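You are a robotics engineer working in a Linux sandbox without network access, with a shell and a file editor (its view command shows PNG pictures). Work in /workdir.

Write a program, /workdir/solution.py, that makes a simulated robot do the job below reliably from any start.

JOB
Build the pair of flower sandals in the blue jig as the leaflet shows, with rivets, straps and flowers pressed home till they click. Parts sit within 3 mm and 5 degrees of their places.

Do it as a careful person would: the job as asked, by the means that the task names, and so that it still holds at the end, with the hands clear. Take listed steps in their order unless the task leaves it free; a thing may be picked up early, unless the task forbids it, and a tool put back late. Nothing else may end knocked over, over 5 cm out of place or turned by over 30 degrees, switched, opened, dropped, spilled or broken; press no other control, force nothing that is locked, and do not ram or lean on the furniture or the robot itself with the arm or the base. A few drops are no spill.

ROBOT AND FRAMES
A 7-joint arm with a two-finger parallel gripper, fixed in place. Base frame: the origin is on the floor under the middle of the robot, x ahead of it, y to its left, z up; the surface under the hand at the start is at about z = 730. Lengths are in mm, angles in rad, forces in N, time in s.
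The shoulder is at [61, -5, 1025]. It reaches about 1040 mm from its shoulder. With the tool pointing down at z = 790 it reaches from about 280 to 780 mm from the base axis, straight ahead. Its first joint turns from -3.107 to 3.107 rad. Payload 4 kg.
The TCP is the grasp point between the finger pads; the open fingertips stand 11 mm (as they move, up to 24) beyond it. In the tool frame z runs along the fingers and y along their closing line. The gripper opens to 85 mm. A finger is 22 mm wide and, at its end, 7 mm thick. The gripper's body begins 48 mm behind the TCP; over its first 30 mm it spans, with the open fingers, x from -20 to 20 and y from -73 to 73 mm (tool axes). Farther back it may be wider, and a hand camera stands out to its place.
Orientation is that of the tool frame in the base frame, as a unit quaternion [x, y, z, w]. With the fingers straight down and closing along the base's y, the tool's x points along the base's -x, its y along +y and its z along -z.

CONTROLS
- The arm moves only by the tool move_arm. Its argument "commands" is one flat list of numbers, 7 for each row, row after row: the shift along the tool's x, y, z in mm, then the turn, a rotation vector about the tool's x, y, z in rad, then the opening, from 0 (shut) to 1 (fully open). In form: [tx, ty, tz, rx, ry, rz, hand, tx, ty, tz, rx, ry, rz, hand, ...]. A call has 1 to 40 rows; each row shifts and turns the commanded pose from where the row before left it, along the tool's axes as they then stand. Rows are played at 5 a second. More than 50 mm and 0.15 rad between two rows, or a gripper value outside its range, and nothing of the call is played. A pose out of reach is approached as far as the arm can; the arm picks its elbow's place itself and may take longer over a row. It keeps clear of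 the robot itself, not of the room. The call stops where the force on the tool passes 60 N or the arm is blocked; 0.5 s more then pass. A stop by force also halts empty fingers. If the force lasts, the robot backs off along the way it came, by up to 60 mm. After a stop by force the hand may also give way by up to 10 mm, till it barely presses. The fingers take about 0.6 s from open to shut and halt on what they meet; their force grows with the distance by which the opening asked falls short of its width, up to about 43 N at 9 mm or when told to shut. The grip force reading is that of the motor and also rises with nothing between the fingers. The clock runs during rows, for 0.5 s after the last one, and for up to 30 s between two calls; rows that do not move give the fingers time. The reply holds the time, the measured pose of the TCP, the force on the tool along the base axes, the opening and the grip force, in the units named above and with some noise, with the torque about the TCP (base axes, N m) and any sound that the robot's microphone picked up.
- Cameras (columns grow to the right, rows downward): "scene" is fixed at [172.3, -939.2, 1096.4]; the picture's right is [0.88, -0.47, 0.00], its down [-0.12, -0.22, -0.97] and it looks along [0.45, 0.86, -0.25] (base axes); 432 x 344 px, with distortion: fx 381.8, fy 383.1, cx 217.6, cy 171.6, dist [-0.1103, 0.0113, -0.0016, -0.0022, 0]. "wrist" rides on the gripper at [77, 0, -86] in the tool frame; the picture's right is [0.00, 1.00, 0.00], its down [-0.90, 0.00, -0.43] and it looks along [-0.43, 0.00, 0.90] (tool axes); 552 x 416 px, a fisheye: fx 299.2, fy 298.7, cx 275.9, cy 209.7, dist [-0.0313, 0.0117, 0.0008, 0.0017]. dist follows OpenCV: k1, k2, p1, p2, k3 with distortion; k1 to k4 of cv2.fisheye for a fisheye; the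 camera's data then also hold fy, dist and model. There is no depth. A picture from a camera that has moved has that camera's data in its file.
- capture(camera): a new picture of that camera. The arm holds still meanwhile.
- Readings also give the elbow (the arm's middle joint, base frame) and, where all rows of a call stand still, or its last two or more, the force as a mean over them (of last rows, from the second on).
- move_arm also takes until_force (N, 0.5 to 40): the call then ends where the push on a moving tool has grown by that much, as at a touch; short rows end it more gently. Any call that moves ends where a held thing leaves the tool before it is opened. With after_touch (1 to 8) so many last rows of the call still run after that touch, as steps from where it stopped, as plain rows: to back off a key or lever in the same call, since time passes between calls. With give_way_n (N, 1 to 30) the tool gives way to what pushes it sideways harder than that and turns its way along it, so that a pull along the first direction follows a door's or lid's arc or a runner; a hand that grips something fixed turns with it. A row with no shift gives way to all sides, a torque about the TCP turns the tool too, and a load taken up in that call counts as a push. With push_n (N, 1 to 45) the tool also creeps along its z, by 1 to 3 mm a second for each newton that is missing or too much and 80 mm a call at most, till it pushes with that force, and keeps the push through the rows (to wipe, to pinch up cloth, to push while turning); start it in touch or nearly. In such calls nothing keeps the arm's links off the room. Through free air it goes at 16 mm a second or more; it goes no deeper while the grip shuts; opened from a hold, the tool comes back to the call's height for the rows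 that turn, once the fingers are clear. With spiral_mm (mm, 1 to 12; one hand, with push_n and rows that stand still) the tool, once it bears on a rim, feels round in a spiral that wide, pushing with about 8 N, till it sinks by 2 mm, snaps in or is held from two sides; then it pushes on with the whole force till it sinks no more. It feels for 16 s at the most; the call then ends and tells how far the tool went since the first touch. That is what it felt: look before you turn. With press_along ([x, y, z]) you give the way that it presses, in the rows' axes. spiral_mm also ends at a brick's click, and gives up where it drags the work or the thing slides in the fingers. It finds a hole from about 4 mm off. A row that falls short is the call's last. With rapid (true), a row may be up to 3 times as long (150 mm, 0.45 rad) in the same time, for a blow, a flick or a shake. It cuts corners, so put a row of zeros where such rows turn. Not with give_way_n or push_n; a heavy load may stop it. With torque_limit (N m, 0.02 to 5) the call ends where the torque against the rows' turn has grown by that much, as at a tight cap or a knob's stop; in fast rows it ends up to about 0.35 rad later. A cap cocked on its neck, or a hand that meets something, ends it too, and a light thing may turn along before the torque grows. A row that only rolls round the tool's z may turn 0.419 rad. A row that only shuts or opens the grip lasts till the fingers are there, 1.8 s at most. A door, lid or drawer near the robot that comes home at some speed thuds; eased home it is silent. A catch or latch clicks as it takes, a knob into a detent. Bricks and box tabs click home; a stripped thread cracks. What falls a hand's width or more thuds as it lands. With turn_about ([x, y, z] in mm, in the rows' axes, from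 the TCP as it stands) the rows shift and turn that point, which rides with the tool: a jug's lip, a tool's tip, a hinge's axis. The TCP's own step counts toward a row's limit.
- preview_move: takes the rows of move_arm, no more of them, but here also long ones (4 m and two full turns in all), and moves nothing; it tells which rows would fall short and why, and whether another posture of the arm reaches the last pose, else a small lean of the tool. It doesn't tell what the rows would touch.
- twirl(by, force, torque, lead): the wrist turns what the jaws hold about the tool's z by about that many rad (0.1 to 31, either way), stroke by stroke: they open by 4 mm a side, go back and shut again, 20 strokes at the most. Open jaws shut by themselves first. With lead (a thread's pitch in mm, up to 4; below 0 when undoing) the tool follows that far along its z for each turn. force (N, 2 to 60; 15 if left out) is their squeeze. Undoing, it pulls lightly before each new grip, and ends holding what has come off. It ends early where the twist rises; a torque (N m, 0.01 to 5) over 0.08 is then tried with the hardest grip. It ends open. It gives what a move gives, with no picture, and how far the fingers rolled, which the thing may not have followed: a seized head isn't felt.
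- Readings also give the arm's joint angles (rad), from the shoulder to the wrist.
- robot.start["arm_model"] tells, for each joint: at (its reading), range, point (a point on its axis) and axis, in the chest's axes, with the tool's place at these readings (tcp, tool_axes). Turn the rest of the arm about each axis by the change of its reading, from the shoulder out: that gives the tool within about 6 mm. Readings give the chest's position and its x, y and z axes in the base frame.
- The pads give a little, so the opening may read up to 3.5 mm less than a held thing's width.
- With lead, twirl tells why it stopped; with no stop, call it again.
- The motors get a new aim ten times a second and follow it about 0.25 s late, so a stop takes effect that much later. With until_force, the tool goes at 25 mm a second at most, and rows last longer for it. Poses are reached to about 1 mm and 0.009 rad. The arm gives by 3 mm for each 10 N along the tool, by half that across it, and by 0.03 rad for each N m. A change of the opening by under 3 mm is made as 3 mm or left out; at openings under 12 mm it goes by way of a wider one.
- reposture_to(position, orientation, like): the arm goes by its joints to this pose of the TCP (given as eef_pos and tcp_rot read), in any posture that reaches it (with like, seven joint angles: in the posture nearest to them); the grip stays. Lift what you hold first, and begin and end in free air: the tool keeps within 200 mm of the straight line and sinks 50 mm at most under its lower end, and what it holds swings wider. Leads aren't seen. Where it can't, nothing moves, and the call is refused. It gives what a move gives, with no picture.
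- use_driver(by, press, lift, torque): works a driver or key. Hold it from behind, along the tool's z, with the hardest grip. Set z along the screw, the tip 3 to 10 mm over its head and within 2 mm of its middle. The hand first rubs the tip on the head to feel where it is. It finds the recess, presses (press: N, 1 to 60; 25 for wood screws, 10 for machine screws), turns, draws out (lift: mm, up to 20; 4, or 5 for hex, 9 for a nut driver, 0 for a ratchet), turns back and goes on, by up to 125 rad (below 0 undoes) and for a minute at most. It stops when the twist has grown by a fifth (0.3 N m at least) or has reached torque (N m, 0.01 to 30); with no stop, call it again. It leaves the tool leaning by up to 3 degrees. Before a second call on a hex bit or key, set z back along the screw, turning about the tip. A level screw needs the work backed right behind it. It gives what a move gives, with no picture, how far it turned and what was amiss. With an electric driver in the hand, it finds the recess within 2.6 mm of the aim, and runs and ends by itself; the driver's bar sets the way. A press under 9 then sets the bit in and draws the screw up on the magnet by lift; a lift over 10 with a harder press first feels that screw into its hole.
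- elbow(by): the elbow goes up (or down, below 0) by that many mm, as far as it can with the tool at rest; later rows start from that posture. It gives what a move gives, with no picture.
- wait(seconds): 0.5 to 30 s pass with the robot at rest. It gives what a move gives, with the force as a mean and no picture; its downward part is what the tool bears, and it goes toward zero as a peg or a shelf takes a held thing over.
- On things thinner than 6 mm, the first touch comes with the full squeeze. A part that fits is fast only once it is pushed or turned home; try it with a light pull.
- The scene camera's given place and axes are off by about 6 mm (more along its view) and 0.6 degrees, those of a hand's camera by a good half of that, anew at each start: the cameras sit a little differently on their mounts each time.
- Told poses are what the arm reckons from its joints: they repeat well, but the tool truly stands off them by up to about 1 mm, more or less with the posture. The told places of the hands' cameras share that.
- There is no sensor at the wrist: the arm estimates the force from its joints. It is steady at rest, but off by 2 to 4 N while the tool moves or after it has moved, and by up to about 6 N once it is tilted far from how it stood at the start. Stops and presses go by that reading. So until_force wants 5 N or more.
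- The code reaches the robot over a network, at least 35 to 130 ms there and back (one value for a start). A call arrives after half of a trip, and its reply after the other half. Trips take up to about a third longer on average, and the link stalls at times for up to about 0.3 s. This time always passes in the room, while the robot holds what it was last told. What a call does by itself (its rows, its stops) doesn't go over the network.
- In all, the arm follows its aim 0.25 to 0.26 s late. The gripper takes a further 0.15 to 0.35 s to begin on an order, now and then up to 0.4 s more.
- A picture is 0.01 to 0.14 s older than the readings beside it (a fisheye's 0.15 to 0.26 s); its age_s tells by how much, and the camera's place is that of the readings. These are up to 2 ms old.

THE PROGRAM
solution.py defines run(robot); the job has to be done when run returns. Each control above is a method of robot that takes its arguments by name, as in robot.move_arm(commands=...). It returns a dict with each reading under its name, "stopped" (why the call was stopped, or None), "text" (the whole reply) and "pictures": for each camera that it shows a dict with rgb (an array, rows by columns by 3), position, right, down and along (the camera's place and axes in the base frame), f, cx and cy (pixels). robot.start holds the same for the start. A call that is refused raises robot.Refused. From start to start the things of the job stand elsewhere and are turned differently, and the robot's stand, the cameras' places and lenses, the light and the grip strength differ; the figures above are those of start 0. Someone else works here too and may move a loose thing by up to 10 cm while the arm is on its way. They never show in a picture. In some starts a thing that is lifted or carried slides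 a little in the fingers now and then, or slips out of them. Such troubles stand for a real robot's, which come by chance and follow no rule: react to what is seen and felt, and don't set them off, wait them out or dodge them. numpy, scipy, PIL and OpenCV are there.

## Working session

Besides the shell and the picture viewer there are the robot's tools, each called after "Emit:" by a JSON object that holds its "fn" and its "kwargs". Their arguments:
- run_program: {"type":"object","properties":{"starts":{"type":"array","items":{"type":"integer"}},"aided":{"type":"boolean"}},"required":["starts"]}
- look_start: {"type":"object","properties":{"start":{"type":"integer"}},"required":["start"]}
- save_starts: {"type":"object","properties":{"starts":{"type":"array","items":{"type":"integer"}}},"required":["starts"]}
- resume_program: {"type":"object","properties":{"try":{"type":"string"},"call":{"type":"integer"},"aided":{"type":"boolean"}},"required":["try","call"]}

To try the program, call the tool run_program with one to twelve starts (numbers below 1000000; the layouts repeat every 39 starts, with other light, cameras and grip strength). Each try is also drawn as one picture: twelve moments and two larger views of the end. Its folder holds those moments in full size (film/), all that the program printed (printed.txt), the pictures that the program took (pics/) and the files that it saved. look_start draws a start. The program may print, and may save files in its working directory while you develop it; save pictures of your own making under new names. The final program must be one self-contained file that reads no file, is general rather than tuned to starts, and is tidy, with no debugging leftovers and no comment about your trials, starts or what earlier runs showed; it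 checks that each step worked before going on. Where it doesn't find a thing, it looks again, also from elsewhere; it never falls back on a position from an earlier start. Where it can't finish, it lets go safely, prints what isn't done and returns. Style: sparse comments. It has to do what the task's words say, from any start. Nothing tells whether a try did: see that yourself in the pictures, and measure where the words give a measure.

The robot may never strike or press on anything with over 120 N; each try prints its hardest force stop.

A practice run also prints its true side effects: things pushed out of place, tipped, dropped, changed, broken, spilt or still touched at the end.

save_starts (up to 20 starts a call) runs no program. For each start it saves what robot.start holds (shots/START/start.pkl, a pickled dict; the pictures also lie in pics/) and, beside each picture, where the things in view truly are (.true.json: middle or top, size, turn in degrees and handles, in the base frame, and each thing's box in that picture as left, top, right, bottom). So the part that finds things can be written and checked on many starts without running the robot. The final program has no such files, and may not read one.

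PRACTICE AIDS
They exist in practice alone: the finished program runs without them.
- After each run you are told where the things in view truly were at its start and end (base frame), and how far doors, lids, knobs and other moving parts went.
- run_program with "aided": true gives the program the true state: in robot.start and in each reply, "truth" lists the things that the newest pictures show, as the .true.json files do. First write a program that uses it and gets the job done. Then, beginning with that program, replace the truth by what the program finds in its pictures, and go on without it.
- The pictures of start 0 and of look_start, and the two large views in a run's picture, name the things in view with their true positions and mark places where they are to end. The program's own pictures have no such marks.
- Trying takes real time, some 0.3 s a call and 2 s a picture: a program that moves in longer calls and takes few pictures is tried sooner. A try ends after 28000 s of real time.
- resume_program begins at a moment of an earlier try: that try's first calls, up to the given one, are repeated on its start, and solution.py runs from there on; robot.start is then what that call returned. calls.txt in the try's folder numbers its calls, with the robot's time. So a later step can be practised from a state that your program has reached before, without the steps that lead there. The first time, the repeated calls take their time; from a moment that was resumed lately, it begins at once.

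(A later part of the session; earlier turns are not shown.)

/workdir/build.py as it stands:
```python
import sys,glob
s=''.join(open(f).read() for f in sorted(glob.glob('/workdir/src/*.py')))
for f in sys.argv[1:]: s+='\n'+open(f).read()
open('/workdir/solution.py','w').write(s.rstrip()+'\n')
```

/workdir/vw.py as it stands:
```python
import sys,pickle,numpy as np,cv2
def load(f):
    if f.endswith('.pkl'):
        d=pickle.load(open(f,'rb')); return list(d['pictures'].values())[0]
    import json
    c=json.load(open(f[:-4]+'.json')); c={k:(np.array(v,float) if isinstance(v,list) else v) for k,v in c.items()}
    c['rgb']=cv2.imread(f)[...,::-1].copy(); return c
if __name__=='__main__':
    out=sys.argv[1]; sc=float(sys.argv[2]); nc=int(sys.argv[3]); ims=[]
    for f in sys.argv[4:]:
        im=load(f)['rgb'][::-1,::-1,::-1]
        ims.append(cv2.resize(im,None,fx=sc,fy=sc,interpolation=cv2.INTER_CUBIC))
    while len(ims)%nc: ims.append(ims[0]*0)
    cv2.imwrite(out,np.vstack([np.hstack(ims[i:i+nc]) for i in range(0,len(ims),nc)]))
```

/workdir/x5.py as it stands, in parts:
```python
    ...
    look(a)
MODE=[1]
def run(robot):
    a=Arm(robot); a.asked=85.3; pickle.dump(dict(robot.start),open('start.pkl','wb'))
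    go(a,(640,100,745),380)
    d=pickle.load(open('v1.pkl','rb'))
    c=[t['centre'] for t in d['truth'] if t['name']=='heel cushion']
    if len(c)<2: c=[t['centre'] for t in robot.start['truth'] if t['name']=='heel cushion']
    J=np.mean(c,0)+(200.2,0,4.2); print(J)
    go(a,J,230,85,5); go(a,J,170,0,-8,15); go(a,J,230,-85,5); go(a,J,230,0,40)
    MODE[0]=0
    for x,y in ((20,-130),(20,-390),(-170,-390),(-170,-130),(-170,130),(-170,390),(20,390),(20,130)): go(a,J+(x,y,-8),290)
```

Emit:
{"fn": "run_program", "kwargs": {"starts": [0,2,3,4], "aided": true}}

```text
start 0: the program ran to its end; ended at 65 s after 39 calls; force stops 0; side effects: none; picture: runs/010_start0/film.png
truly, at the start (base frame, mm): left outsole middle [735.0, 175.0, 755.0], turned -90.0 degrees; left midsole middle [735.0, 275.0, 743.0], turned -90.0 degrees; left footbed middle [762.0, 462.0, 741.0], turned 85.0 degrees; heel cushion middle [520.0, 60.0, 749.0], turned -90.0 degrees; right outsole middle [735.0, -165.0, 755.0], turned -90.0 degrees; right midsole middle [735.0, -265.0, 743.0], turned -90.0 degrees; right footbed middle [749.0, -455.0, 741.0], turned -17.0 degrees; heel cushion middle [520.0, -50.0, 749.0], turned -90.0 degrees; sole rivet middle [579.0, -90.0, 743.0], turned 145.0 degrees; sole rivet middle [575.0, -53.0, 743.0], turned -44.0 degrees; toe strap middle [577.0, 41.0, 748.0], turned -43.0 degrees; flower button middle [473.0, 133.0, 745.0], turned 155.0 degrees; instep strap middle [519.0, 0.0, 747.0], turned -146.0 degrees; heel strap middle [540.0, 344.0, 747.0], turned 154.0 degrees; sole rivet middle [540.0, 121.0, 743.0], turned 92.0 degrees; sole rivet middle [535.0, -124.0, 743.0], turned -11.0 degrees
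truly, at the end (base frame, mm): left outsole middle [735.0, 175.0, 755.0], turned -90.0 degrees; left midsole middle [735.0, 275.0, 743.0], turned -90.0 degrees; left footbed middle [762.0, 462.0, 741.0], turned 85.0 degrees; heel cushion middle [520.0, 60.0, 749.0], turned -90.0 degrees; right outsole middle [735.0, -165.0, 755.0], turned -90.0 degrees; right midsole middle [735.0, -265.0, 743.0], turned -90.0 degrees; right footbed middle [749.0, -455.0, 741.0], turned -17.0 degrees; heel cushion middle [520.0, -50.0, 749.0], turned -90.0 degrees; sole rivet middle [579.0, -90.0, 743.0], turned 145.0 degrees; toe strap middle [577.0, 41.0, 748.0], turned -43.0 degrees; flower button middle [473.0, 133.0, 745.0], turned 155.0 degrees; instep strap middle [519.0, 0.0, 747.0], turned -146.0 degrees; heel strap middle [540.0, 344.0, 747.0], turned 154.0 degrees; sole rivet middle [540.0, 121.0, 743.0], turned 92.0 degrees; sole rivet middle [535.0, -124.0, 743.0], turned -11.0 degrees; toe strap middle [603.0, -200.0, 748.0], turned -5.0 degrees
5 1 True 0 t 8.8 dq 2.81 dev 0.01 off 0.3 0.3
[720.2   5.  753.2]
10 1 True 0 t 5.6 dq 1.61 dev 0.02 off 0.8 0.4
15 1 True 0 t 5.6 dq 1.60 dev 0.03 off 0.9 0.2
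20 1 True 0 t 5.5 dq 1.62 dev 0.04 off 0.5 0.1
26 1 True 0 t 5.9 dq 1.71 dev 0.02 off 0.3 0.2
29 0 True 0 t 3.5 dq 1.35 dev 0.02 off 0.6 0.3
32 0 True 0 t 2.8 dq 0.52 dev 0.10 off 1.9 0.4
36 0 True 0 t 2.6 dq 0.81 dev 0.12 off 1.1 0.5
39 0 True 0 t 2.3 dq 0.39 dev 0.01 off 1.0 0.4
41 0 True 0 t 1.9 dq 0.52 dev 0.18 off 0.7 0.5
45 0 True 0 t 2.7 dq 0.55 dev 0.28 off 1.5 0.3
49 0 True 0 t 2.5 dq 0.82 dev 0.20 off 1.4 0.2
53 0 True 0 t 2.7 dq 0.57 dev 0.15 off 2.3 0.4

start 2: the program ran to its end; ended at 66 s after 39 calls; force stops 0; side effects: none; picture: runs/010_start2/film.png
truly, at the start (base frame, mm): left outsole middle [585.0, 175.0, 755.0], turned -90.0 degrees; left midsole middle [585.0, 275.0, 743.0], turned -90.0 degrees; left footbed middle [609.0, 390.0, 743.0], turned 4.0 degrees; heel cushion middle [370.0, 60.0, 749.0], turned -90.0 degrees; right outsole middle [585.0, -165.0, 755.0], turned -90.0 degrees; right midsole middle [538.0, -266.0, 743.0], turned 113.0 degrees; right footbed middle [535.0, -454.0, 741.0], turned -31.0 degrees; heel cushion middle [370.0, -50.0, 749.0], turned -90.0 degrees; sole rivet middle [471.0, 137.0, 743.0], turned 53.0 degrees; sole rivet middle [469.0, -186.0, 743.0], turned 99.0 degrees; toe strap middle [401.0, 127.0, 748.0], turned -5.0 degrees; flower button middle [309.0, -104.0, 741.0], turned -153.0 degrees; instep strap middle [386.0, 272.0, 747.0], turned 20.0 degrees; heel strap middle [412.0, 416.0, 747.0], turned -123.0 degrees; sole rivet middle [443.0, 69.0, 743.0], turned -16.0 degrees; sole rivet middle [430.0, -75.0, 743.0], turned -90.0 degrees
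truly, at the end (base frame, mm): left outsole middle [585.0, 175.0, 755.0], turned -90.0 degrees; left midsole middle [585.0, 275.0, 743.0], turned -90.0 degrees; left footbed middle [609.0, 390.0, 743.0], turned 4.0 degrees; heel cushion middle [370.0, 60.0, 749.0], turned -90.0 degrees; right outsole middle [585.0, -165.0, 755.0], turned -90.0 degrees; right midsole middle [538.0, -266.0, 743.0], turned 113.0 degrees; right footbed middle [535.0, -454.0, 741.0], turned -31.0 degrees; heel cushion middle [370.0, -50.0, 749.0], turned -90.0 degrees; sole rivet middle [471.0, 137.0, 743.0], turned 53.0 degrees; sole rivet middle [469.0, -186.0, 743.0], turned 99.0 degrees; toe strap middle [401.0, 127.0, 748.0], turned -5.0 degrees; flower button middle [309.0, -104.0, 741.0], turned -153.0 degrees; instep strap middle [386.0, 272.0, 747.0], turned 20.0 degrees; heel strap middle [412.0, 416.0, 747.0], turned -123.0 degrees; sole rivet middle [443.0, 69.0, 743.0], turned -16.0 degrees; sole rivet middle [430.0, -75.0, 743.0], turned -90.0 degrees
5 1 True 0 t 7.9 dq 2.49 dev 0.03 off 0.4 0.3
[570.2   5.  753.2]
10 1 True 0 t 5.7 dq 1.68 dev 0.03 off 0.6 0.1
15 1 True 0 t 5.7 dq 1.66 dev 0.01 off 0.8 0.3
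21 1 True 0 t 5.7 dq 1.67 dev 0.03 off 0.4 0.3
25 1 True -16 t 4.2 dq 1.13 dev 0.02 off 0.5 0.4
29 0 True 0 t 3.3 dq 1.22 dev 0.91 off 1.3 0.2
32 0 True 0 t 2.8 dq 0.91 dev 0.76 off 3.3 0.4
35 0 True 0 t 2.4 dq 0.76 dev 0.81 off 1.5 0.2
38 0 True 0 t 3.0 dq 1.07 dev 1.23 off 2.1 0.4
43 0 True 0 t 4.5 dq 1.90 dev 1.37 off 0.6 0.5
47 0 True 0 t 4.3 dq 1.74 dev 1.01 off 2.1 0.5
50 0 True 0 t 3.0 dq 1.01 dev 0.87 off 1.0 0.4
55 0 True 0 t 2.5 dq 0.87 dev 0.87 off 0.8 0.4

start 3: the program ran to its end; ended at 62 s after 39 calls; force stops 0; side effects: none; picture: runs/010_start3/film.png
truly, at the start (base frame, mm): left outsole middle [685.0, 225.0, 755.0], turned -90.0 degrees; left midsole middle [685.0, 325.0, 743.0], turned -90.0 degrees; left footbed middle [466.0, 418.0, 743.0], turned -175.0 degrees; heel cushion middle [470.0, 110.0, 749.0], turned -90.0 degrees; right outsole middle [685.0, -115.0, 755.0], turned -90.0 degrees; right midsole middle [685.0, -215.0, 743.0], turned -90.0 degrees; right footbed middle [599.0, -399.0, 741.0], turned 77.0 degrees; heel cushion middle [470.0, 0.0, 749.0], turned -90.0 degrees; sole rivet middle [549.0, 84.0, 743.0], turned -130.0 degrees; sole rivet middle [501.0, 191.0, 743.0], turned -89.0 degrees; toe strap middle [545.0, 172.0, 748.0], turned -62.0 degrees; flower button middle [547.0, 308.0, 745.0], turned -155.0 degrees; instep strap middle [420.0, 301.0, 747.0], turned -35.0 degrees; heel strap middle [677.0, 431.0, 747.0], turned -169.0 degrees; sole rivet middle [594.0, 264.0, 743.0], turned -152.0 degrees; sole rivet middle [592.0, -121.0, 743.0], turned 132.0 degrees
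truly, at the end (base frame, mm): left outsole middle [685.0, 225.0, 755.0], turned -90.0 degrees; left midsole middle [685.0, 325.0, 743.0], turned -90.0 degrees; left footbed middle [466.0, 418.0, 743.0], turned -175.0 degrees; heel cushion middle [470.0, 110.0, 749.0], turned -90.0 degrees; right outsole middle [685.0, -115.0, 755.0], turned -90.0 degrees; right midsole middle [685.0, -215.0, 743.0], turned -90.0 degrees; right footbed middle [599.0, -399.0, 741.0], turned 77.0 degrees; heel cushion middle [470.0, 0.0, 749.0], turned -90.0 degrees; sole rivet middle [549.0, 84.0, 743.0], turned -130.0 degrees; sole rivet middle [501.0, 191.0, 743.0], turned -89.0 degrees; toe strap middle [545.0, 172.0, 748.0], turned -62.0 degrees; flower button middle [547.0, 308.0, 745.0], turned -155.0 degrees; instep strap middle [420.0, 301.0, 747.0], turned -35.0 degrees; heel strap middle [677.0, 431.0, 747.0], turned -169.0 degrees; sole rivet middle [594.0, 264.0, 743.0], turned -152.0 degrees; sole rivet middle [592.0, -121.0, 743.0], turned 132.0 degrees
5 1 True 0 t 7.8 dq 2.46 dev 0.02 off 0.6 0.2
[670.2  55.  753.2]
10 1 True 0 t 5.6 dq 1.62 dev 0.01 off 0.5 0.2
15 1 True 0 t 5.6 dq 1.62 dev 0.02 off 0.4 0.1
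20 1 True 0 t 5.6 dq 1.63 dev 0.02 off 0.6 0.3
25 1 True 0 t 5.7 dq 1.68 dev 0.03 off 0.5 0.2
29 0 True 0 t 3.5 dq 1.34 dev 0.01 off 0.7 0.2
32 0 True 0 t 2.3 dq 0.38 dev 0.11 off 0.7 0.4
34 0 True 0 t 2.2 dq 0.63 dev 0.15 off 0.6 0.4
38 0 True 0 t 2.4 dq 0.38 dev 0.02 off 0.7 0.3
40 0 True 0 t 2.1 dq 0.59 dev 0.25 off 1.4 0.3
44 0 True 0 t 2.7 dq 0.59 dev 0.32 off 0.9 0.3
47 0 True 0 t 2.4 dq 0.71 dev 0.24 off 0.7 0.2
49 0 True 0 t 1.9 dq 0.59 dev 0.19 off 1.0 0.6

start 4: the program ran to its end; ended at 61 s after 39 calls; force stops 0; side effects: none; picture: runs/010_start4/film.png
truly, at the start (base frame, mm): left outsole middle [685.0, 325.0, 755.0], turned -90.0 degrees; left midsole middle [706.0, 409.0, 743.0], turned -89.0 degrees; left footbed middle [650.0, 604.0, 742.0], turned -150.0 degrees; heel cushion middle [470.0, 210.0, 749.0], turned -90.0 degrees; right outsole middle [685.0, -15.0, 755.0], turned -90.0 degrees; right midsole middle [685.0, -115.0, 743.0], turned -90.0 degrees; right footbed middle [591.0, -295.0, 742.0], turned 14.0 degrees; heel cushion middle [470.0, 100.0, 749.0], turned -90.0 degrees; sole rivet middle [516.0, 183.0, 743.0], turned 56.0 degrees; sole rivet middle [517.0, 299.0, 743.0], turned 106.0 degrees; toe strap middle [575.0, 354.0, 748.0], turned 35.0 degrees; flower button middle [434.0, 258.0, 745.0], turned -177.0 degrees; instep strap middle [439.0, 359.0, 747.0], turned 161.0 degrees; heel strap middle [557.0, 503.0, 747.0], turned 104.0 degrees; sole rivet middle [487.0, 28.0, 743.0], turned 3.0 degrees; sole rivet middle [484.0, -35.0, 743.0], turned -105.0 degrees
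truly, at the end (base frame, mm): left outsole middle [685.0, 325.0, 755.0], turned -90.0 degrees; left midsole middle [706.0, 409.0, 743.0], turned -89.0 degrees; left footbed middle [650.0, 604.0, 742.0], turned -150.0 degrees; heel cushion middle [470.0, 210.0, 749.0], turned -90.0 degrees; right outsole middle [685.0, -15.0, 755.0], turned -90.0 degrees; right midsole middle [685.0, -115.0, 743.0], turned -90.0 degrees; right footbed middle [591.0, -295.0, 742.0], turned 14.0 degrees; heel cushion middle [470.0, 100.0, 749.0], turned -90.0 degrees; sole rivet middle [516.0, 183.0, 743.0], turned 56.0 degrees; sole rivet middle [517.0, 299.0, 743.0], turned 106.0 degrees; toe strap middle [575.0, 354.0, 748.0], turned 35.0 degrees; flower button middle [434.0, 258.0, 745.0], turned -177.0 degrees; instep strap middle [439.0, 359.0, 747.0], turned 161.0 degrees; heel strap middle [557.0, 503.0, 747.0], turned 104.0 degrees; sole rivet middle [487.0, 28.0, 743.0], turned 3.0 degrees; sole rivet middle [484.0, -35.0, 743.0], turned -105.0 degrees
4 1 True 0 t 7.7 dq 2.41 dev 0.03 off 0.4 0.2
[670.2 155.  753.2]
10 1 True 0 t 5.5 dq 1.63 dev 0.02 off 0.4 0.2
14 1 True 0 t 5.5 dq 1.61 dev 0.02 off 0.2 0.3
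20 1 True 0 t 5.5 dq 1.63 dev 0.03 off 0.6 0.1
24 1 True 0 t 5.6 dq 1.68 dev 0.01 off 0.8 0.3
28 0 True 0 t 3.3 dq 1.30 dev 0.03 off 0.2 0.2
31 0 True 0 t 2.2 dq 0.42 dev 0.13 off 1.8 0.3
34 0 True 0 t 2.3 dq 0.62 dev 0.17 off 0.8 0.1
37 0 True 0 t 2.7 dq 0.41 dev 0.04 off 1.0 0.4
40 0 True 0 t 2.0 dq 0.55 dev 0.23 off 1.7 0.7
43 0 True 0 t 2.1 dq 0.66 dev 0.27 off 3.3 0.6
46 0 True 8 t 2.2 dq 0.32 dev 0.22 off 0.2 0.2
49 0 True 0 t 2.2 dq 0.37 dev 0.18 off 1.3 0.3
```

```bash
cd /workdir && sed -i "s/^MODE=\[1\]/MODE=[0]/; s/^    print('%.0f'%(time.time()-T0),MODE.*/    if np.abs(a.joints-q).max()>.7: a.reposture(q)/; s/; print(J)$//" x5.py && echo "    print(time.time()-T0,T0%1000)" >> x5.py && python3 build.py x0.py x5.py
```

```text
(no output)
```

Emit:
{"fn": "run_program", "kwargs": {"starts": [5,6,7,8,9,10,11,12,13,14,15,16], "aided": true}}

```text
start 5: the program ran to its end; ended at 66 s after 42 calls; force stops 0; side effects: none; picture: runs/011_start5/film.png
truly, at the start (base frame, mm): left outsole middle [635.0, 275.0, 755.0], turned -90.0 degrees; left midsole middle [635.0, 375.0, 743.0], turned -90.0 degrees; left footbed middle [622.0, 497.0, 743.0], turned -162.0 degrees; heel cushion middle [420.0, 160.0, 749.0], turned -90.0 degrees; right outsole middle [635.0, -65.0, 755.0], turned -90.0 degrees; right midsole middle [635.0, -165.0, 743.0], turned -90.0 degrees; right footbed middle [565.0, -357.0, 741.0], turned -172.0 degrees; heel cushion middle [420.0, 50.0, 749.0], turned -90.0 degrees; sole rivet middle [462.0, 267.0, 743.0], turned 98.0 degrees; sole rivet middle [458.0, 193.0, 743.0], turned -87.0 degrees; toe strap middle [505.0, 275.0, 758.0], turned -90.0 degrees; flower button middle [396.0, 325.0, 745.0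], turned -83.0 degrees; instep strap middle [486.0, 372.0, 747.0], turned -52.0 degrees; heel strap middle [404.0, 471.0, 747.0], turned 174.0 degrees; sole rivet middle [510.0, 58.0, 743.0], turned 75.0 degrees; sole rivet middle [438.0, 114.0, 743.0], turned 28.0 degrees
truly, at the end (base frame, mm): left outsole middle [635.0, 275.0, 755.0], turned -90.0 degrees; left midsole middle [635.0, 375.0, 743.0], turned -90.0 degrees; left footbed middle [622.0, 497.0, 743.0], turned -162.0 degrees; heel cushion middle [420.0, 160.0, 749.0], turned -90.0 degrees; right outsole middle [635.0, -65.0, 755.0], turned -90.0 degrees; right midsole middle [635.0, -165.0, 743.0], turned -90.0 degrees; right footbed middle [565.0, -357.0, 741.0], turned -172.0 degrees; heel cushion middle [420.0, 50.0, 749.0], turned -90.0 degrees; sole rivet middle [462.0, 267.0, 743.0], turned 98.0 degrees; sole rivet middle [458.0, 193.0, 743.0], turned -87.0 degrees; toe strap middle [505.0, 275.0, 758.0], turned -90.0 degrees; flower button middle [396.0, 325.0, 745.0], turned -83.0 degrees; instep strap middle [486.0, 372.0, 747.0], turned -52.0 degrees; heel strap middle [404.0, 471.0, 747.0], turned 174.0 degrees; sole rivet middle [510.0, 58.0, 743.0], turned 75.0 degrees; sole rivet middle [438.0, 114.0, 743.0], turned 28.0 degrees
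64.6219847202301 872.1013503074646

start 6: the program ran to its end; ended at 64 s after 42 calls; force stops 0; side effects: none; picture: runs/011_start6/film.png
truly, at the start (base frame, mm): left outsole middle [635.0, 225.0, 755.0], turned -90.0 degrees; left midsole middle [635.0, 325.0, 743.0], turned -90.0 degrees; left footbed middle [597.0, 490.0, 743.0], turned -14.0 degrees; heel cushion middle [420.0, 110.0, 749.0], turned -90.0 degrees; right outsole middle [635.0, -115.0, 755.0], turned -90.0 degrees; right midsole middle [635.0, -215.0, 743.0], turned -90.0 degrees; right footbed middle [623.0, -387.0, 743.0], turned 60.0 degrees; heel cushion middle [420.0, 0.0, 749.0], turned -90.0 degrees; sole rivet middle [471.0, -10.0, 743.0], turned -120.0 degrees; sole rivet middle [427.0, 70.0, 743.0], turned -115.0 degrees; toe strap middle [505.0, 225.0, 758.0], turned -90.0 degrees; flower button middle [466.0, 283.0, 745.0], turned 155.0 degrees; instep strap middle [408.0, 316.0, 747.0], turned 68.0 degrees; heel strap middle [489.0, 409.0, 759.0], turned 158.0 degrees; sole rivet middle [489.0, 149.0, 743.0], turned -69.0 degrees; sole rivet middle [473.0, -152.0, 743.0], turned 3.0 degrees
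truly, at the end (base frame, mm): left outsole middle [635.0, 225.0, 755.0], turned -90.0 degrees; left midsole middle [635.0, 325.0, 743.0], turned -90.0 degrees; left footbed middle [597.0, 490.0, 743.0], turned -14.0 degrees; heel cushion middle [420.0, 110.0, 749.0], turned -90.0 degrees; right outsole middle [635.0, -115.0, 755.0], turned -90.0 degrees; right midsole middle [635.0, -215.0, 743.0], turned -90.0 degrees; right footbed middle [623.0, -387.0, 743.0], turned 60.0 degrees; heel cushion middle [420.0, 0.0, 749.0], turned -90.0 degrees; sole rivet middle [471.0, -10.0, 743.0], turned -120.0 degrees; sole rivet middle [427.0, 70.0, 743.0], turned -115.0 degrees; toe strap middle [505.0, 225.0, 758.0], turned -90.0 degrees; flower button middle [466.0, 283.0, 745.0], turned 155.0 degrees; instep strap middle [408.0, 316.0, 747.0], turned 68.0 degrees; heel strap middle [489.0, 409.0, 759.0], turned 158.0 degrees; sole rivet middle [489.0, 149.0, 743.0], turned -69.0 degrees; sole rivet middle [473.0, -152.0, 743.0], turned 3.0 degrees
64.50380849838257 872.1038599014282

start 7: the program ran to its end; ended at 58 s after 41 calls; force stops 0; side effects: none; picture: runs/011_start7/film.png
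truly, at the start (base frame, mm): left outsole middle [685.0, 375.0, 755.0], turned -90.0 degrees; left midsole middle [685.0, 475.0, 743.0], turned -90.0 degrees; left footbed middle [647.0, 676.0, 740.0], turned -156.0 degrees; heel cushion middle [470.0, 260.0, 749.0], turned -90.0 degrees; right outsole middle [685.0, 35.0, 755.0], turned -90.0 degrees; right midsole middle [685.0, -65.0, 743.0], turned -90.0 degrees; right footbed middle [634.0, -251.0, 742.0], turned 173.0 degrees; heel cushion middle [470.0, 150.0, 749.0], turned -90.0 degrees; sole rivet middle [488.0, 21.0, 743.0], turned 154.0 degrees; sole rivet middle [546.0, 91.0, 743.0], turned 129.0 degrees; toe strap middle [499.0, 301.0, 748.0], turned -9.0 degrees; flower button middle [423.0, 188.0, 745.0], turned 72.0 degrees; instep strap middle [441.0, 444.0, 747.0], turned -68.0 degrees; heel strap middle [498.0, 506.0, 747.0], turned 174.0 degrees; sole rivet middle [508.0, 163.0, 743.0], turned -64.0 degrees; sole rivet middle [550.0, 198.0, 743.0], turned -81.0 degrees
truly, at the end (base frame, mm): left outsole middle [685.0, 375.0, 755.0], turned -90.0 degrees; left midsole middle [685.0, 475.0, 743.0], turned -90.0 degrees; left footbed middle [647.0, 676.0, 740.0], turned -156.0 degrees; heel cushion middle [470.0, 260.0, 749.0], turned -90.0 degrees; right outsole middle [685.0, 35.0, 755.0], turned -90.0 degrees; right midsole middle [685.0, -65.0, 743.0], turned -90.0 degrees; right footbed middle [634.0, -251.0, 742.0], turned 173.0 degrees; heel cushion middle [470.0, 150.0, 749.0], turned -90.0 degrees; sole rivet middle [488.0, 21.0, 743.0], turned 154.0 degrees; sole rivet middle [546.0, 91.0, 743.0], turned 129.0 degrees; toe strap middle [499.0, 301.0, 748.0], turned -9.0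 degrees; flower button middle [423.0, 188.0, 745.0], turned 72.0 degrees; instep strap middle [441.0, 444.0, 747.0], turned -68.0 degrees; heel strap middle [498.0, 506.0, 747.0], turned 174.0 degrees; sole rivet middle [508.0, 163.0, 743.0], turned -64.0 degrees; sole rivet middle [550.0, 198.0, 743.0], turned -81.0 degrees
58.10621476173401 924.7985355854034

start 8: the program ran to its end; ended at 56 s after 40 calls; force stops 0; side effects: none; picture: runs/011_start8/film.png
truly, at the start (base frame, mm): left outsole middle [735.0, 175.0, 755.0], turned -90.0 degrees; left midsole middle [735.0, 275.0, 743.0], turned -90.0 degrees; left footbed middle [503.0, 359.0, 743.0], turned -1.0 degrees; heel cushion middle [520.0, 60.0, 749.0], turned -90.0 degrees; right outsole middle [735.0, -165.0, 755.0], turned -90.0 degrees; right midsole middle [735.0, -265.0, 743.0], turned -90.0 degrees; right footbed middle [732.0, -412.0, 743.0], turned -128.0 degrees; heel cushion middle [520.0, -50.0, 749.0], turned -90.0 degrees; sole rivet middle [562.0, 142.0, 743.0], turned -85.0 degrees; sole rivet middle [560.0, -183.0, 743.0], turned 1.0 degrees; toe strap middle [620.0, 171.0, 748.0], turned -44.0 degrees; flower button middle [478.0, 154.0, 745.0], turned -37.0 degrees; instep strap middle [610.0, 230.0, 747.0], turned 73.0 degrees; heel strap middle [745.0, 456.0, 741.0], turned 134.0 degrees; sole rivet middle [588.0, -113.0, 743.0], turned -25.0 degrees; sole rivet middle [580.0, -75.0, 743.0], turned -90.0 degrees
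truly, at the end (base frame, mm): left outsole middle [735.0, 175.0, 755.0], turned -90.0 degrees; left midsole middle [735.0, 275.0, 743.0], turned -90.0 degrees; left footbed middle [503.0, 359.0, 743.0], turned -1.0 degrees; heel cushion middle [520.0, 60.0, 749.0], turned -90.0 degrees; right outsole middle [735.0, -165.0, 755.0], turned -90.0 degrees; right midsole middle [735.0, -265.0, 743.0], turned -90.0 degrees; right footbed middle [732.0, -412.0, 743.0], turned -128.0 degrees; heel cushion middle [520.0, -50.0, 749.0], turned -90.0 degrees; sole rivet middle [562.0, 142.0, 743.0], turned -85.0 degrees; sole rivet middle [560.0, -183.0, 743.0], turned 1.0 degrees; toe strap middle [620.0, 171.0, 748.0], turned -44.0 degrees; flower button middle [478.0, 154.0, 745.0], turned -37.0 degrees; instep strap middle [610.0, 230.0, 747.0], turned 73.0 degrees; heel strap middle [745.0, 456.0, 741.0], turned 134.0 degrees; sole rivet middle [588.0, -113.0, 743.0], turned -25.0 degrees; toe strap middle [539.0, -121.0, 748.0], turned 82.0 degrees
56.72241687774658 926.6200129985809

start 9: the program ran to its end; ended at 55 s after 39 calls; force stops 0; side effects: none; picture: runs/011_start9/film.png
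truly, at the start (base frame, mm): left outsole middle [685.0, 175.0, 755.0], turned -90.0 degrees; left midsole middle [685.0, 275.0, 743.0], turned -90.0 degrees; left footbed middle [626.0, 448.0, 743.0], turned -65.0 degrees; heel cushion middle [470.0, 60.0, 749.0], turned -90.0 degrees; right outsole middle [685.0, -165.0, 755.0], turned -90.0 degrees; right midsole middle [685.0, -265.0, 743.0], turned -90.0 degrees; right footbed middle [667.0, -454.0, 741.0], turned 60.0 degrees; heel cushion middle [470.0, -50.0, 749.0], turned -90.0 degrees; sole rivet middle [576.0, 144.0, 743.0], turned -113.0 degrees; sole rivet middle [496.0, -153.0, 743.0], turned 29.0 degrees; toe strap middle [535.0, 162.0, 748.0], turned 54.0 degrees; flower button middle [451.0, 283.0, 745.0], turned 107.0 degrees; instep strap middle [440.0, 141.0, 747.0], turned 48.0 degrees; heel strap middle [588.0, 339.0, 747.0], turned 109.0 degrees; sole rivet middle [479.0, 112.0, 743.0], turned -161.0 degrees; sole rivet middle [572.0, -191.0, 743.0], turned -25.0 degrees
truly, at the end (base frame, mm): left outsole middle [685.0, 175.0, 755.0], turned -90.0 degrees; left midsole middle [685.0, 275.0, 743.0], turned -90.0 degrees; left footbed middle [626.0, 448.0, 743.0], turned -65.0 degrees; heel cushion middle [470.0, 60.0, 749.0], turned -90.0 degrees; right outsole middle [685.0, -165.0, 755.0], turned -90.0 degrees; right midsole middle [685.0, -265.0, 743.0], turned -90.0 degrees; right footbed middle [667.0, -454.0, 741.0], turned 60.0 degrees; heel cushion middle [470.0, -50.0, 749.0], turned -90.0 degrees; sole rivet middle [576.0, 144.0, 743.0], turned -113.0 degrees; toe strap middle [535.0, 162.0, 748.0], turned 54.0 degrees; flower button middle [451.0, 283.0, 745.0], turned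 107.0 degrees; instep strap middle [440.0, 141.0, 747.0], turned 48.0 degrees; heel strap middle [588.0, 339.0, 747.0], turned 109.0 degrees; sole rivet middle [479.0, 112.0, 743.0], turned -161.0 degrees; sole rivet middle [572.0, -191.0, 743.0], turned -25.0 degrees; toe strap middle [557.0, -131.0, 748.0], turned -142.0 degrees
58.419941425323486 872.1063978672028

start 10: the program ran to its end; ended at 60 s after 40 calls; force stops 0; side effects: none; picture: runs/011_start10/film.png
truly, at the start (base frame, mm): left outsole middle [635.0, 325.0, 755.0], turned -90.0 degrees; left midsole middle [635.0, 425.0, 743.0], turned -90.0 degrees; left footbed middle [447.0, 614.0, 740.0], turned -104.0 degrees; heel cushion middle [420.0, 210.0, 749.0], turned -90.0 degrees; right outsole middle [635.0, -15.0, 755.0], turned -90.0 degrees; right midsole middle [635.0, -115.0, 743.0], turned -90.0 degrees; right footbed middle [498.0, -296.0, 742.0], turned 158.0 degrees; heel cushion middle [420.0, 100.0, 749.0], turned -90.0 degrees; sole rivet middle [491.0, 345.0, 743.0], turned -46.0 degrees; sole rivet middle [434.0, -42.0, 743.0], turned 170.0 degrees; toe strap middle [488.0, 286.0, 748.0], turned -149.0 degrees; flower button middle [390.0, 263.0, 745.0], turned -72.0 degrees; instep strap middle [426.0, 422.0, 747.0], turned -118.0 degrees; heel strap middle [464.0, 496.0, 747.0], turned -159.0 degrees; sole rivet middle [475.0, 104.0, 743.0], turned -86.0 degrees; sole rivet middle [439.0, 52.0, 743.0], turned -65.0 degrees
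truly, at the end (base frame, mm): left outsole middle [635.0, 325.0, 755.0], turned -90.0 degrees; left midsole middle [635.0, 425.0, 743.0], turned -90.0 degrees; left footbed middle [447.0, 614.0, 740.0], turned -104.0 degrees; heel cushion middle [420.0, 210.0, 749.0], turned -90.0 degrees; right outsole middle [635.0, -15.0, 755.0], turned -90.0 degrees; right midsole middle [635.0, -115.0, 743.0], turned -90.0 degrees; right footbed middle [498.0, -296.0, 742.0], turned 158.0 degrees; heel cushion middle [420.0, 100.0, 749.0], turned -90.0 degrees; sole rivet middle [491.0, 345.0, 743.0], turned -46.0 degrees; sole rivet middle [434.0, -42.0, 743.0], turned 170.0 degrees; toe strap middle [488.0, 286.0, 748.0], turned -149.0 degrees; flower button middle [390.0, 263.0, 745.0], turned -72.0 degrees; instep strap middle [426.0, 422.0, 747.0], turned -118.0 degrees; heel strap middle [464.0, 496.0, 747.0], turned -159.0 degrees; sole rivet middle [475.0, 104.0, 743.0], turned -86.0 degrees; sole rivet middle [439.0, 52.0, 743.0], turned -65.0 degrees
61.9733350276947 872.2078878879547

start 11: the program ran to its end; ended at 52 s after 39 calls; force stops 0; side effects: none; picture: runs/011_start11/film.png
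truly, at the start (base frame, mm): left outsole middle [685.0, 375.0, 755.0], turned -90.0 degrees; left midsole middle [685.0, 475.0, 743.0], turned -90.0 degrees; left footbed middle [640.0, 563.0, 743.0], turned 104.0 degrees; heel cushion middle [470.0, 260.0, 749.0], turned -90.0 degrees; right outsole middle [685.0, 35.0, 755.0], turned -90.0 degrees; right midsole middle [685.0, -65.0, 743.0], turned -90.0 degrees; right footbed middle [650.0, -163.0, 743.0], turned -105.0 degrees; heel cushion middle [470.0, 150.0, 749.0], turned -90.0 degrees; sole rivet middle [506.0, 216.0, 743.0], turned -31.0 degrees; sole rivet middle [577.0, 22.0, 743.0], turned -76.0 degrees; toe strap middle [556.0, 388.0, 748.0], turned -104.0 degrees; flower button middle [466.0, 416.0, 745.0], turned -73.0 degrees; instep strap middle [441.0, 322.0, 747.0], turned -122.0 degrees; heel strap middle [463.0, 501.0, 747.0], turned 94.0 degrees; sole rivet middle [489.0, 95.0, 743.0], turned 61.0 degrees; sole rivet middle [513.0, 330.0, 743.0], turned 140.0 degrees
truly, at the end (base frame, mm): left outsole middle [685.0, 375.0, 755.0], turned -90.0 degrees; left midsole middle [685.0, 475.0, 743.0], turned -90.0 degrees; left footbed middle [640.0, 563.0, 743.0], turned 104.0 degrees; heel cushion middle [470.0, 260.0, 749.0], turned -90.0 degrees; right outsole middle [685.0, 35.0, 755.0], turned -90.0 degrees; right midsole middle [685.0, -65.0, 743.0], turned -90.0 degrees; right footbed middle [650.0, -163.0, 743.0], turned -105.0 degrees; heel cushion middle [470.0, 150.0, 749.0], turned -90.0 degrees; sole rivet middle [506.0, 216.0, 743.0], turned -31.0 degrees; sole rivet middle [577.0, 22.0, 743.0], turned -76.0 degrees; toe strap middle [556.0, 388.0, 748.0], turned -104.0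 degrees; flower button middle [466.0, 416.0, 745.0], turned -73.0 degrees; instep strap middle [441.0, 322.0, 747.0], turned -122.0 degrees; heel strap middle [463.0, 501.0, 747.0], turned 94.0 degrees; sole rivet middle [489.0, 95.0, 743.0], turned 61.0 degrees; sole rivet middle [513.0, 330.0, 743.0], turned 140.0 degrees
55.14733815193176 927.2256441116333

start 12: the program ran to its end; ended at 52 s after 39 calls; force stops 0; side effects: none; picture: runs/011_start12/film.png
truly, at the start (base frame, mm): left outsole middle [635.0, 375.0, 755.0], turned -90.0 degrees; left midsole middle [635.0, 475.0, 743.0], turned -90.0 degrees; left footbed middle [647.0, 635.0, 743.0], turned -1.0 degrees; heel cushion middle [420.0, 260.0, 749.0], turned -90.0 degrees; right outsole middle [635.0, 35.0, 755.0], turned -90.0 degrees; right midsole middle [635.0, -65.0, 743.0], turned -90.0 degrees; right footbed middle [635.0, -165.0, 743.0], turned -90.0 degrees; heel cushion middle [420.0, 150.0, 749.0], turned -90.0 degrees; sole rivet middle [465.0, 48.0, 743.0], turned -35.0 degrees; sole rivet middle [495.0, 241.0, 743.0], turned 96.0 degrees; toe strap middle [441.0, 365.0, 748.0], turned 96.0 degrees; flower button middle [436.0, 452.0, 745.0], turned 140.0 degrees; instep strap middle [375.0, 214.0, 747.0], turned -111.0 degrees; heel strap middle [454.0, 631.0, 747.0], turned -179.0 degrees; sole rivet middle [483.0, 122.0, 743.0], turned 69.0 degrees; sole rivet middle [449.0, 93.0, 743.0], turned -19.0 degrees
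truly, at the end (base frame, mm): left outsole middle [635.0, 375.0, 755.0], turned -90.0 degrees; left midsole middle [635.0, 475.0, 743.0], turned -90.0 degrees; left footbed middle [647.0, 635.0, 743.0], turned -1.0 degrees; heel cushion middle [420.0, 260.0, 749.0], turned -90.0 degrees; right outsole middle [635.0, 35.0, 755.0], turned -90.0 degrees; right midsole middle [635.0, -65.0, 743.0], turned -90.0 degrees; right footbed middle [635.0, -165.0, 743.0], turned -90.0 degrees; heel cushion middle [420.0, 150.0, 749.0], turned -90.0 degrees; sole rivet middle [465.0, 48.0, 743.0], turned -35.0 degrees; sole rivet middle [495.0, 241.0, 743.0], turned 96.0 degrees; toe strap middle [441.0, 365.0, 748.0], turned 96.0 degrees; flower button middle [436.0, 452.0, 745.0], turned 140.0 degrees; instep strap middle [375.0, 214.0, 747.0], turned -111.0 degrees; heel strap middle [454.0, 631.0, 747.0], turned -179.0 degrees; sole rivet middle [483.0, 122.0, 743.0], turned 69.0 degrees; sole rivet middle [449.0, 93.0, 743.0], turned -19.0 degrees
59.60930109024048 898.9635112285614

start 13: the program ran to its end; ended at 58 s after 41 calls; force stops 0; side effects: none; picture: runs/011_start13/film.png
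truly, at the start (base frame, mm): left outsole middle [685.0, 225.0, 755.0], turned -90.0 degrees; left midsole middle [685.0, 325.0, 743.0], turned -90.0 degrees; left footbed middle [702.0, 484.0, 743.0], turned -99.0 degrees; heel cushion middle [470.0, 110.0, 749.0], turned -90.0 degrees; right outsole middle [685.0, -115.0, 755.0], turned -90.0 degrees; right midsole middle [685.0, -215.0, 743.0], turned -90.0 degrees; right footbed middle [744.0, -377.0, 743.0], turned -144.0 degrees; heel cushion middle [470.0, 0.0, 749.0], turned -90.0 degrees; sole rivet middle [590.0, 235.0, 743.0], turned -124.0 degrees; sole rivet middle [490.0, 63.0, 743.0], turned 65.0 degrees; toe strap middle [523.0, 206.0, 748.0], turned 83.0 degrees; flower button middle [516.0, 288.0, 745.0], turned 1.0 degrees; instep strap middle [584.0, 292.0, 747.0], turned 43.0 degrees; heel strap middle [523.0, 488.0, 747.0], turned 106.0 degrees; sole rivet middle [517.0, 28.0, 743.0], turned -173.0 degrees; sole rivet middle [525.0, 61.0, 743.0], turned 87.0 degrees
truly, at the end (base frame, mm): left outsole middle [685.0, 225.0, 755.0], turned -90.0 degrees; left midsole middle [685.0, 325.0, 743.0], turned -90.0 degrees; left footbed middle [702.0, 484.0, 743.0], turned -99.0 degrees; heel cushion middle [470.0, 110.0, 749.0], turned -90.0 degrees; right outsole middle [685.0, -115.0, 755.0], turned -90.0 degrees; right midsole middle [685.0, -215.0, 743.0], turned -90.0 degrees; right footbed middle [744.0, -377.0, 743.0], turned -144.0 degrees; heel cushion middle [470.0, 0.0, 749.0], turned -90.0 degrees; sole rivet middle [590.0, 235.0, 743.0], turned -124.0 degrees; sole rivet middle [490.0, 63.0, 743.0], turned 65.0 degrees; toe strap middle [523.0, 206.0, 748.0], turned 83.0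 degrees; flower button middle [516.0, 288.0, 745.0], turned 1.0 degrees; instep strap middle [584.0, 292.0, 747.0], turned 43.0 degrees; heel strap middle [523.0, 488.0, 747.0], turned 106.0 degrees; sole rivet middle [517.0, 28.0, 743.0], turned -173.0 degrees; sole rivet middle [525.0, 61.0, 743.0], turned 87.0 degrees
56.113988637924194 927.2220740318298

start 14: the program ran to its end; ended at 65 s after 42 calls; force stops 0; side effects: none; picture: runs/011_start14/film.png
truly, at the start (base frame, mm): left outsole middle [685.0, 175.0, 755.0], turned -90.0 degrees; left midsole middle [567.0, 241.0, 743.0], turned -3.0 degrees; left footbed middle [623.0, 473.0, 739.0], turned -101.0 degrees; heel cushion middle [470.0, 60.0, 749.0], turned -90.0 degrees; right outsole middle [685.0, -165.0, 755.0], turned -90.0 degrees; right midsole middle [685.0, -265.0, 743.0], turned -90.0 degrees; right footbed middle [675.0, -449.0, 741.0], turned 105.0 degrees; heel cushion middle [470.0, -50.0, 749.0], turned -90.0 degrees; sole rivet middle [551.0, -107.0, 743.0], turned 14.0 degrees; toe strap middle [504.0, 102.0, 748.0], turned -173.0 degrees; flower button middle [493.0, 261.0, 745.0], turned 81.0 degrees; instep strap middle [423.0, 237.0, 747.0], turned -80.0 degrees; heel strap middle [663.0, 379.0, 747.0], turned 161.0 degrees; sole rivet middle [592.0, -144.0, 743.0], turned -102.0 degrees; sole rivet middle [504.0, -10.0, 743.0], turned 51.0 degrees; toe strap middle [534.0, -162.0, 748.0], turned 82.0 degrees
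truly, at the end (base frame, mm): left outsole middle [685.0, 175.0, 755.0], turned -90.0 degrees; left midsole middle [567.0, 241.0, 743.0], turned -3.0 degrees; left footbed middle [623.0, 473.0, 739.0], turned -101.0 degrees; heel cushion middle [470.0, 60.0, 749.0], turned -90.0 degrees; right outsole middle [685.0, -165.0, 755.0], turned -90.0 degrees; right midsole middle [685.0, -265.0, 743.0], turned -90.0 degrees; right footbed middle [675.0, -449.0, 741.0], turned 105.0 degrees; heel cushion middle [470.0, -50.0, 749.0], turned -90.0 degrees; sole rivet middle [551.0, -107.0, 743.0], turned 14.0 degrees; sole rivet middle [782.0, 27.0, 743.0], turned -21.0 degrees; toe strap middle [504.0, 102.0, 748.0], turned -173.0 degrees; flower button middle [493.0, 261.0, 745.0], turned 81.0 degrees; instep strap middle [423.0, 237.0, 747.0], turned -80.0 degrees; heel strap middle [663.0, 379.0, 747.0], turned 161.0 degrees; sole rivet middle [592.0, -144.0, 743.0], turned -102.0 degrees; sole rivet middle [504.0, -10.0, 743.0], turned 51.0 degrees
68.84131622314453 899.888974905014

start 15: the program ran to its end; ended at 57 s after 40 calls; force stops 0; side effects: none; picture: runs/011_start15/film.png
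truly, at the start (base frame, mm): left outsole middle [585.0, 225.0, 755.0], turned -90.0 degrees; left midsole middle [585.0, 325.0, 743.0], turned -90.0 degrees; left footbed middle [630.0, 442.0, 743.0], turned -135.0 degrees; heel cushion middle [370.0, 110.0, 749.0], turned -90.0 degrees; right outsole middle [585.0, -115.0, 755.0], turned -90.0 degrees; right midsole middle [585.0, -215.0, 743.0], turned -90.0 degrees; right footbed middle [465.0, -406.0, 741.0], turned -161.0 degrees; heel cushion middle [370.0, 0.0, 749.0], turned -90.0 degrees; sole rivet middle [411.0, 177.0, 743.0], turned -115.0 degrees; sole rivet middle [411.0, -67.0, 743.0], turned -92.0 degrees; toe strap middle [474.0, 246.0, 748.0], turned -29.0 degrees; flower button middle [325.0, 60.0, 745.0], turned -67.0 degrees; instep strap middle [435.0, 331.0, 747.0], turned 148.0 degrees; heel strap middle [539.0, 487.0, 746.0], turned 58.0 degrees; sole rivet middle [463.0, 200.0, 743.0], turned 93.0 degrees; sole rivet middle [398.0, 63.0, 743.0], turned -165.0 degrees
truly, at the end (base frame, mm): left outsole middle [585.0, 225.0, 755.0], turned -90.0 degrees; left midsole middle [585.0, 325.0, 743.0], turned -90.0 degrees; left footbed middle [630.0, 442.0, 743.0], turned -135.0 degrees; heel cushion middle [370.0, 110.0, 749.0], turned -90.0 degrees; right outsole middle [585.0, -115.0, 755.0], turned -90.0 degrees; right midsole middle [585.0, -215.0, 743.0], turned -90.0 degrees; right footbed middle [465.0, -406.0, 741.0], turned -161.0 degrees; heel cushion middle [370.0, 0.0, 749.0], turned -90.0 degrees; sole rivet middle [411.0, 177.0, 743.0], turned -115.0 degrees; toe strap middle [474.0, 246.0, 748.0], turned -29.0 degrees; flower button middle [325.0, 60.0, 745.0], turned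 -67.0 degrees; instep strap middle [435.0, 331.0, 747.0], turned 148.0 degrees; heel strap middle [539.0, 487.0, 746.0], turned 58.0 degrees; sole rivet middle [463.0, 200.0, 743.0], turned 93.0 degrees; sole rivet middle [398.0, 63.0, 743.0], turned -165.0 degrees; toe strap middle [467.0, -106.0, 748.0], turned 7.0 degrees
63.2100944519043 899.7857174873352

start 16: the program ran to its end; ended at 51 s after 39 calls; force stops 0; side effects: none; picture: runs/011_start16/film.png
truly, at the start (base frame, mm): left outsole middle [685.0, 175.0, 755.0], turned -90.0 degrees; left midsole middle [685.0, 275.0, 743.0], turned -90.0 degrees; left footbed middle [657.0, 399.0, 743.0], turned -167.0 degrees; heel cushion middle [470.0, 60.0, 749.0], turned -90.0 degrees; right outsole middle [685.0, -165.0, 755.0], turned -90.0 degrees; right midsole middle [685.0, -265.0, 743.0], turned -90.0 degrees; right footbed middle [629.0, -395.0, 743.0], turned 156.0 degrees; heel cushion middle [470.0, -50.0, 749.0], turned -90.0 degrees; sole rivet middle [590.0, -153.0, 743.0], turned 57.0 degrees; sole rivet middle [511.0, 184.0, 743.0], turned -119.0 degrees; toe strap middle [553.0, 187.0, 748.0], turned -53.0 degrees; flower button middle [419.0, -10.0, 745.0], turned -143.0 degrees; instep strap middle [413.0, 279.0, 746.0], turned -66.0 degrees; heel strap middle [550.0, 393.0, 747.0], turned 29.0 degrees; sole rivet middle [520.0, -51.0, 743.0], turned 138.0 degrees; sole rivet middle [532.0, 15.0, 743.0], turned -23.0 degrees
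truly, at the end (base frame, mm): left outsole middle [685.0, 175.0, 755.0], turned -90.0 degrees; left midsole middle [685.0, 275.0, 743.0], turned -90.0 degrees; left footbed middle [657.0, 399.0, 743.0], turned -167.0 degrees; heel cushion middle [470.0, 60.0, 749.0], turned -90.0 degrees; right outsole middle [685.0, -165.0, 755.0], turned -90.0 degrees; right midsole middle [685.0, -265.0, 743.0], turned -90.0 degrees; right footbed middle [629.0, -395.0, 743.0], turned 156.0 degrees; heel cushion middle [470.0, -50.0, 749.0], turned -90.0 degrees; sole rivet middle [590.0, -153.0, 743.0], turned 57.0 degrees; sole rivet middle [511.0, 184.0, 743.0], turned -119.0 degrees; toe strap middle [553.0, 187.0, 748.0], turned -53.0 degrees; flower button middle [419.0, -10.0, 745.0], turned -143.0 degrees; instep strap middle [413.0, 279.0, 746.0], turned -66.0 degrees; heel strap middle [550.0, 393.0, 747.0], turned 29.0 degrees; sole rivet middle [532.0, 15.0, 743.0], turned -23.0 degrees; toe strap middle [495.0, -180.0, 748.0], turned -108.0 degrees
58.36820435523987 898.9535539150238
```

```bash
cd /workdir
python3 vw.py v/a.png 0.9 4 runs/010_start{0,2,3,4}/v8.pkl runs/011_start{5,6,7,8,9,10,11,12,13,14,15,16}/v8.pkl
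```

```text
(no output)
```

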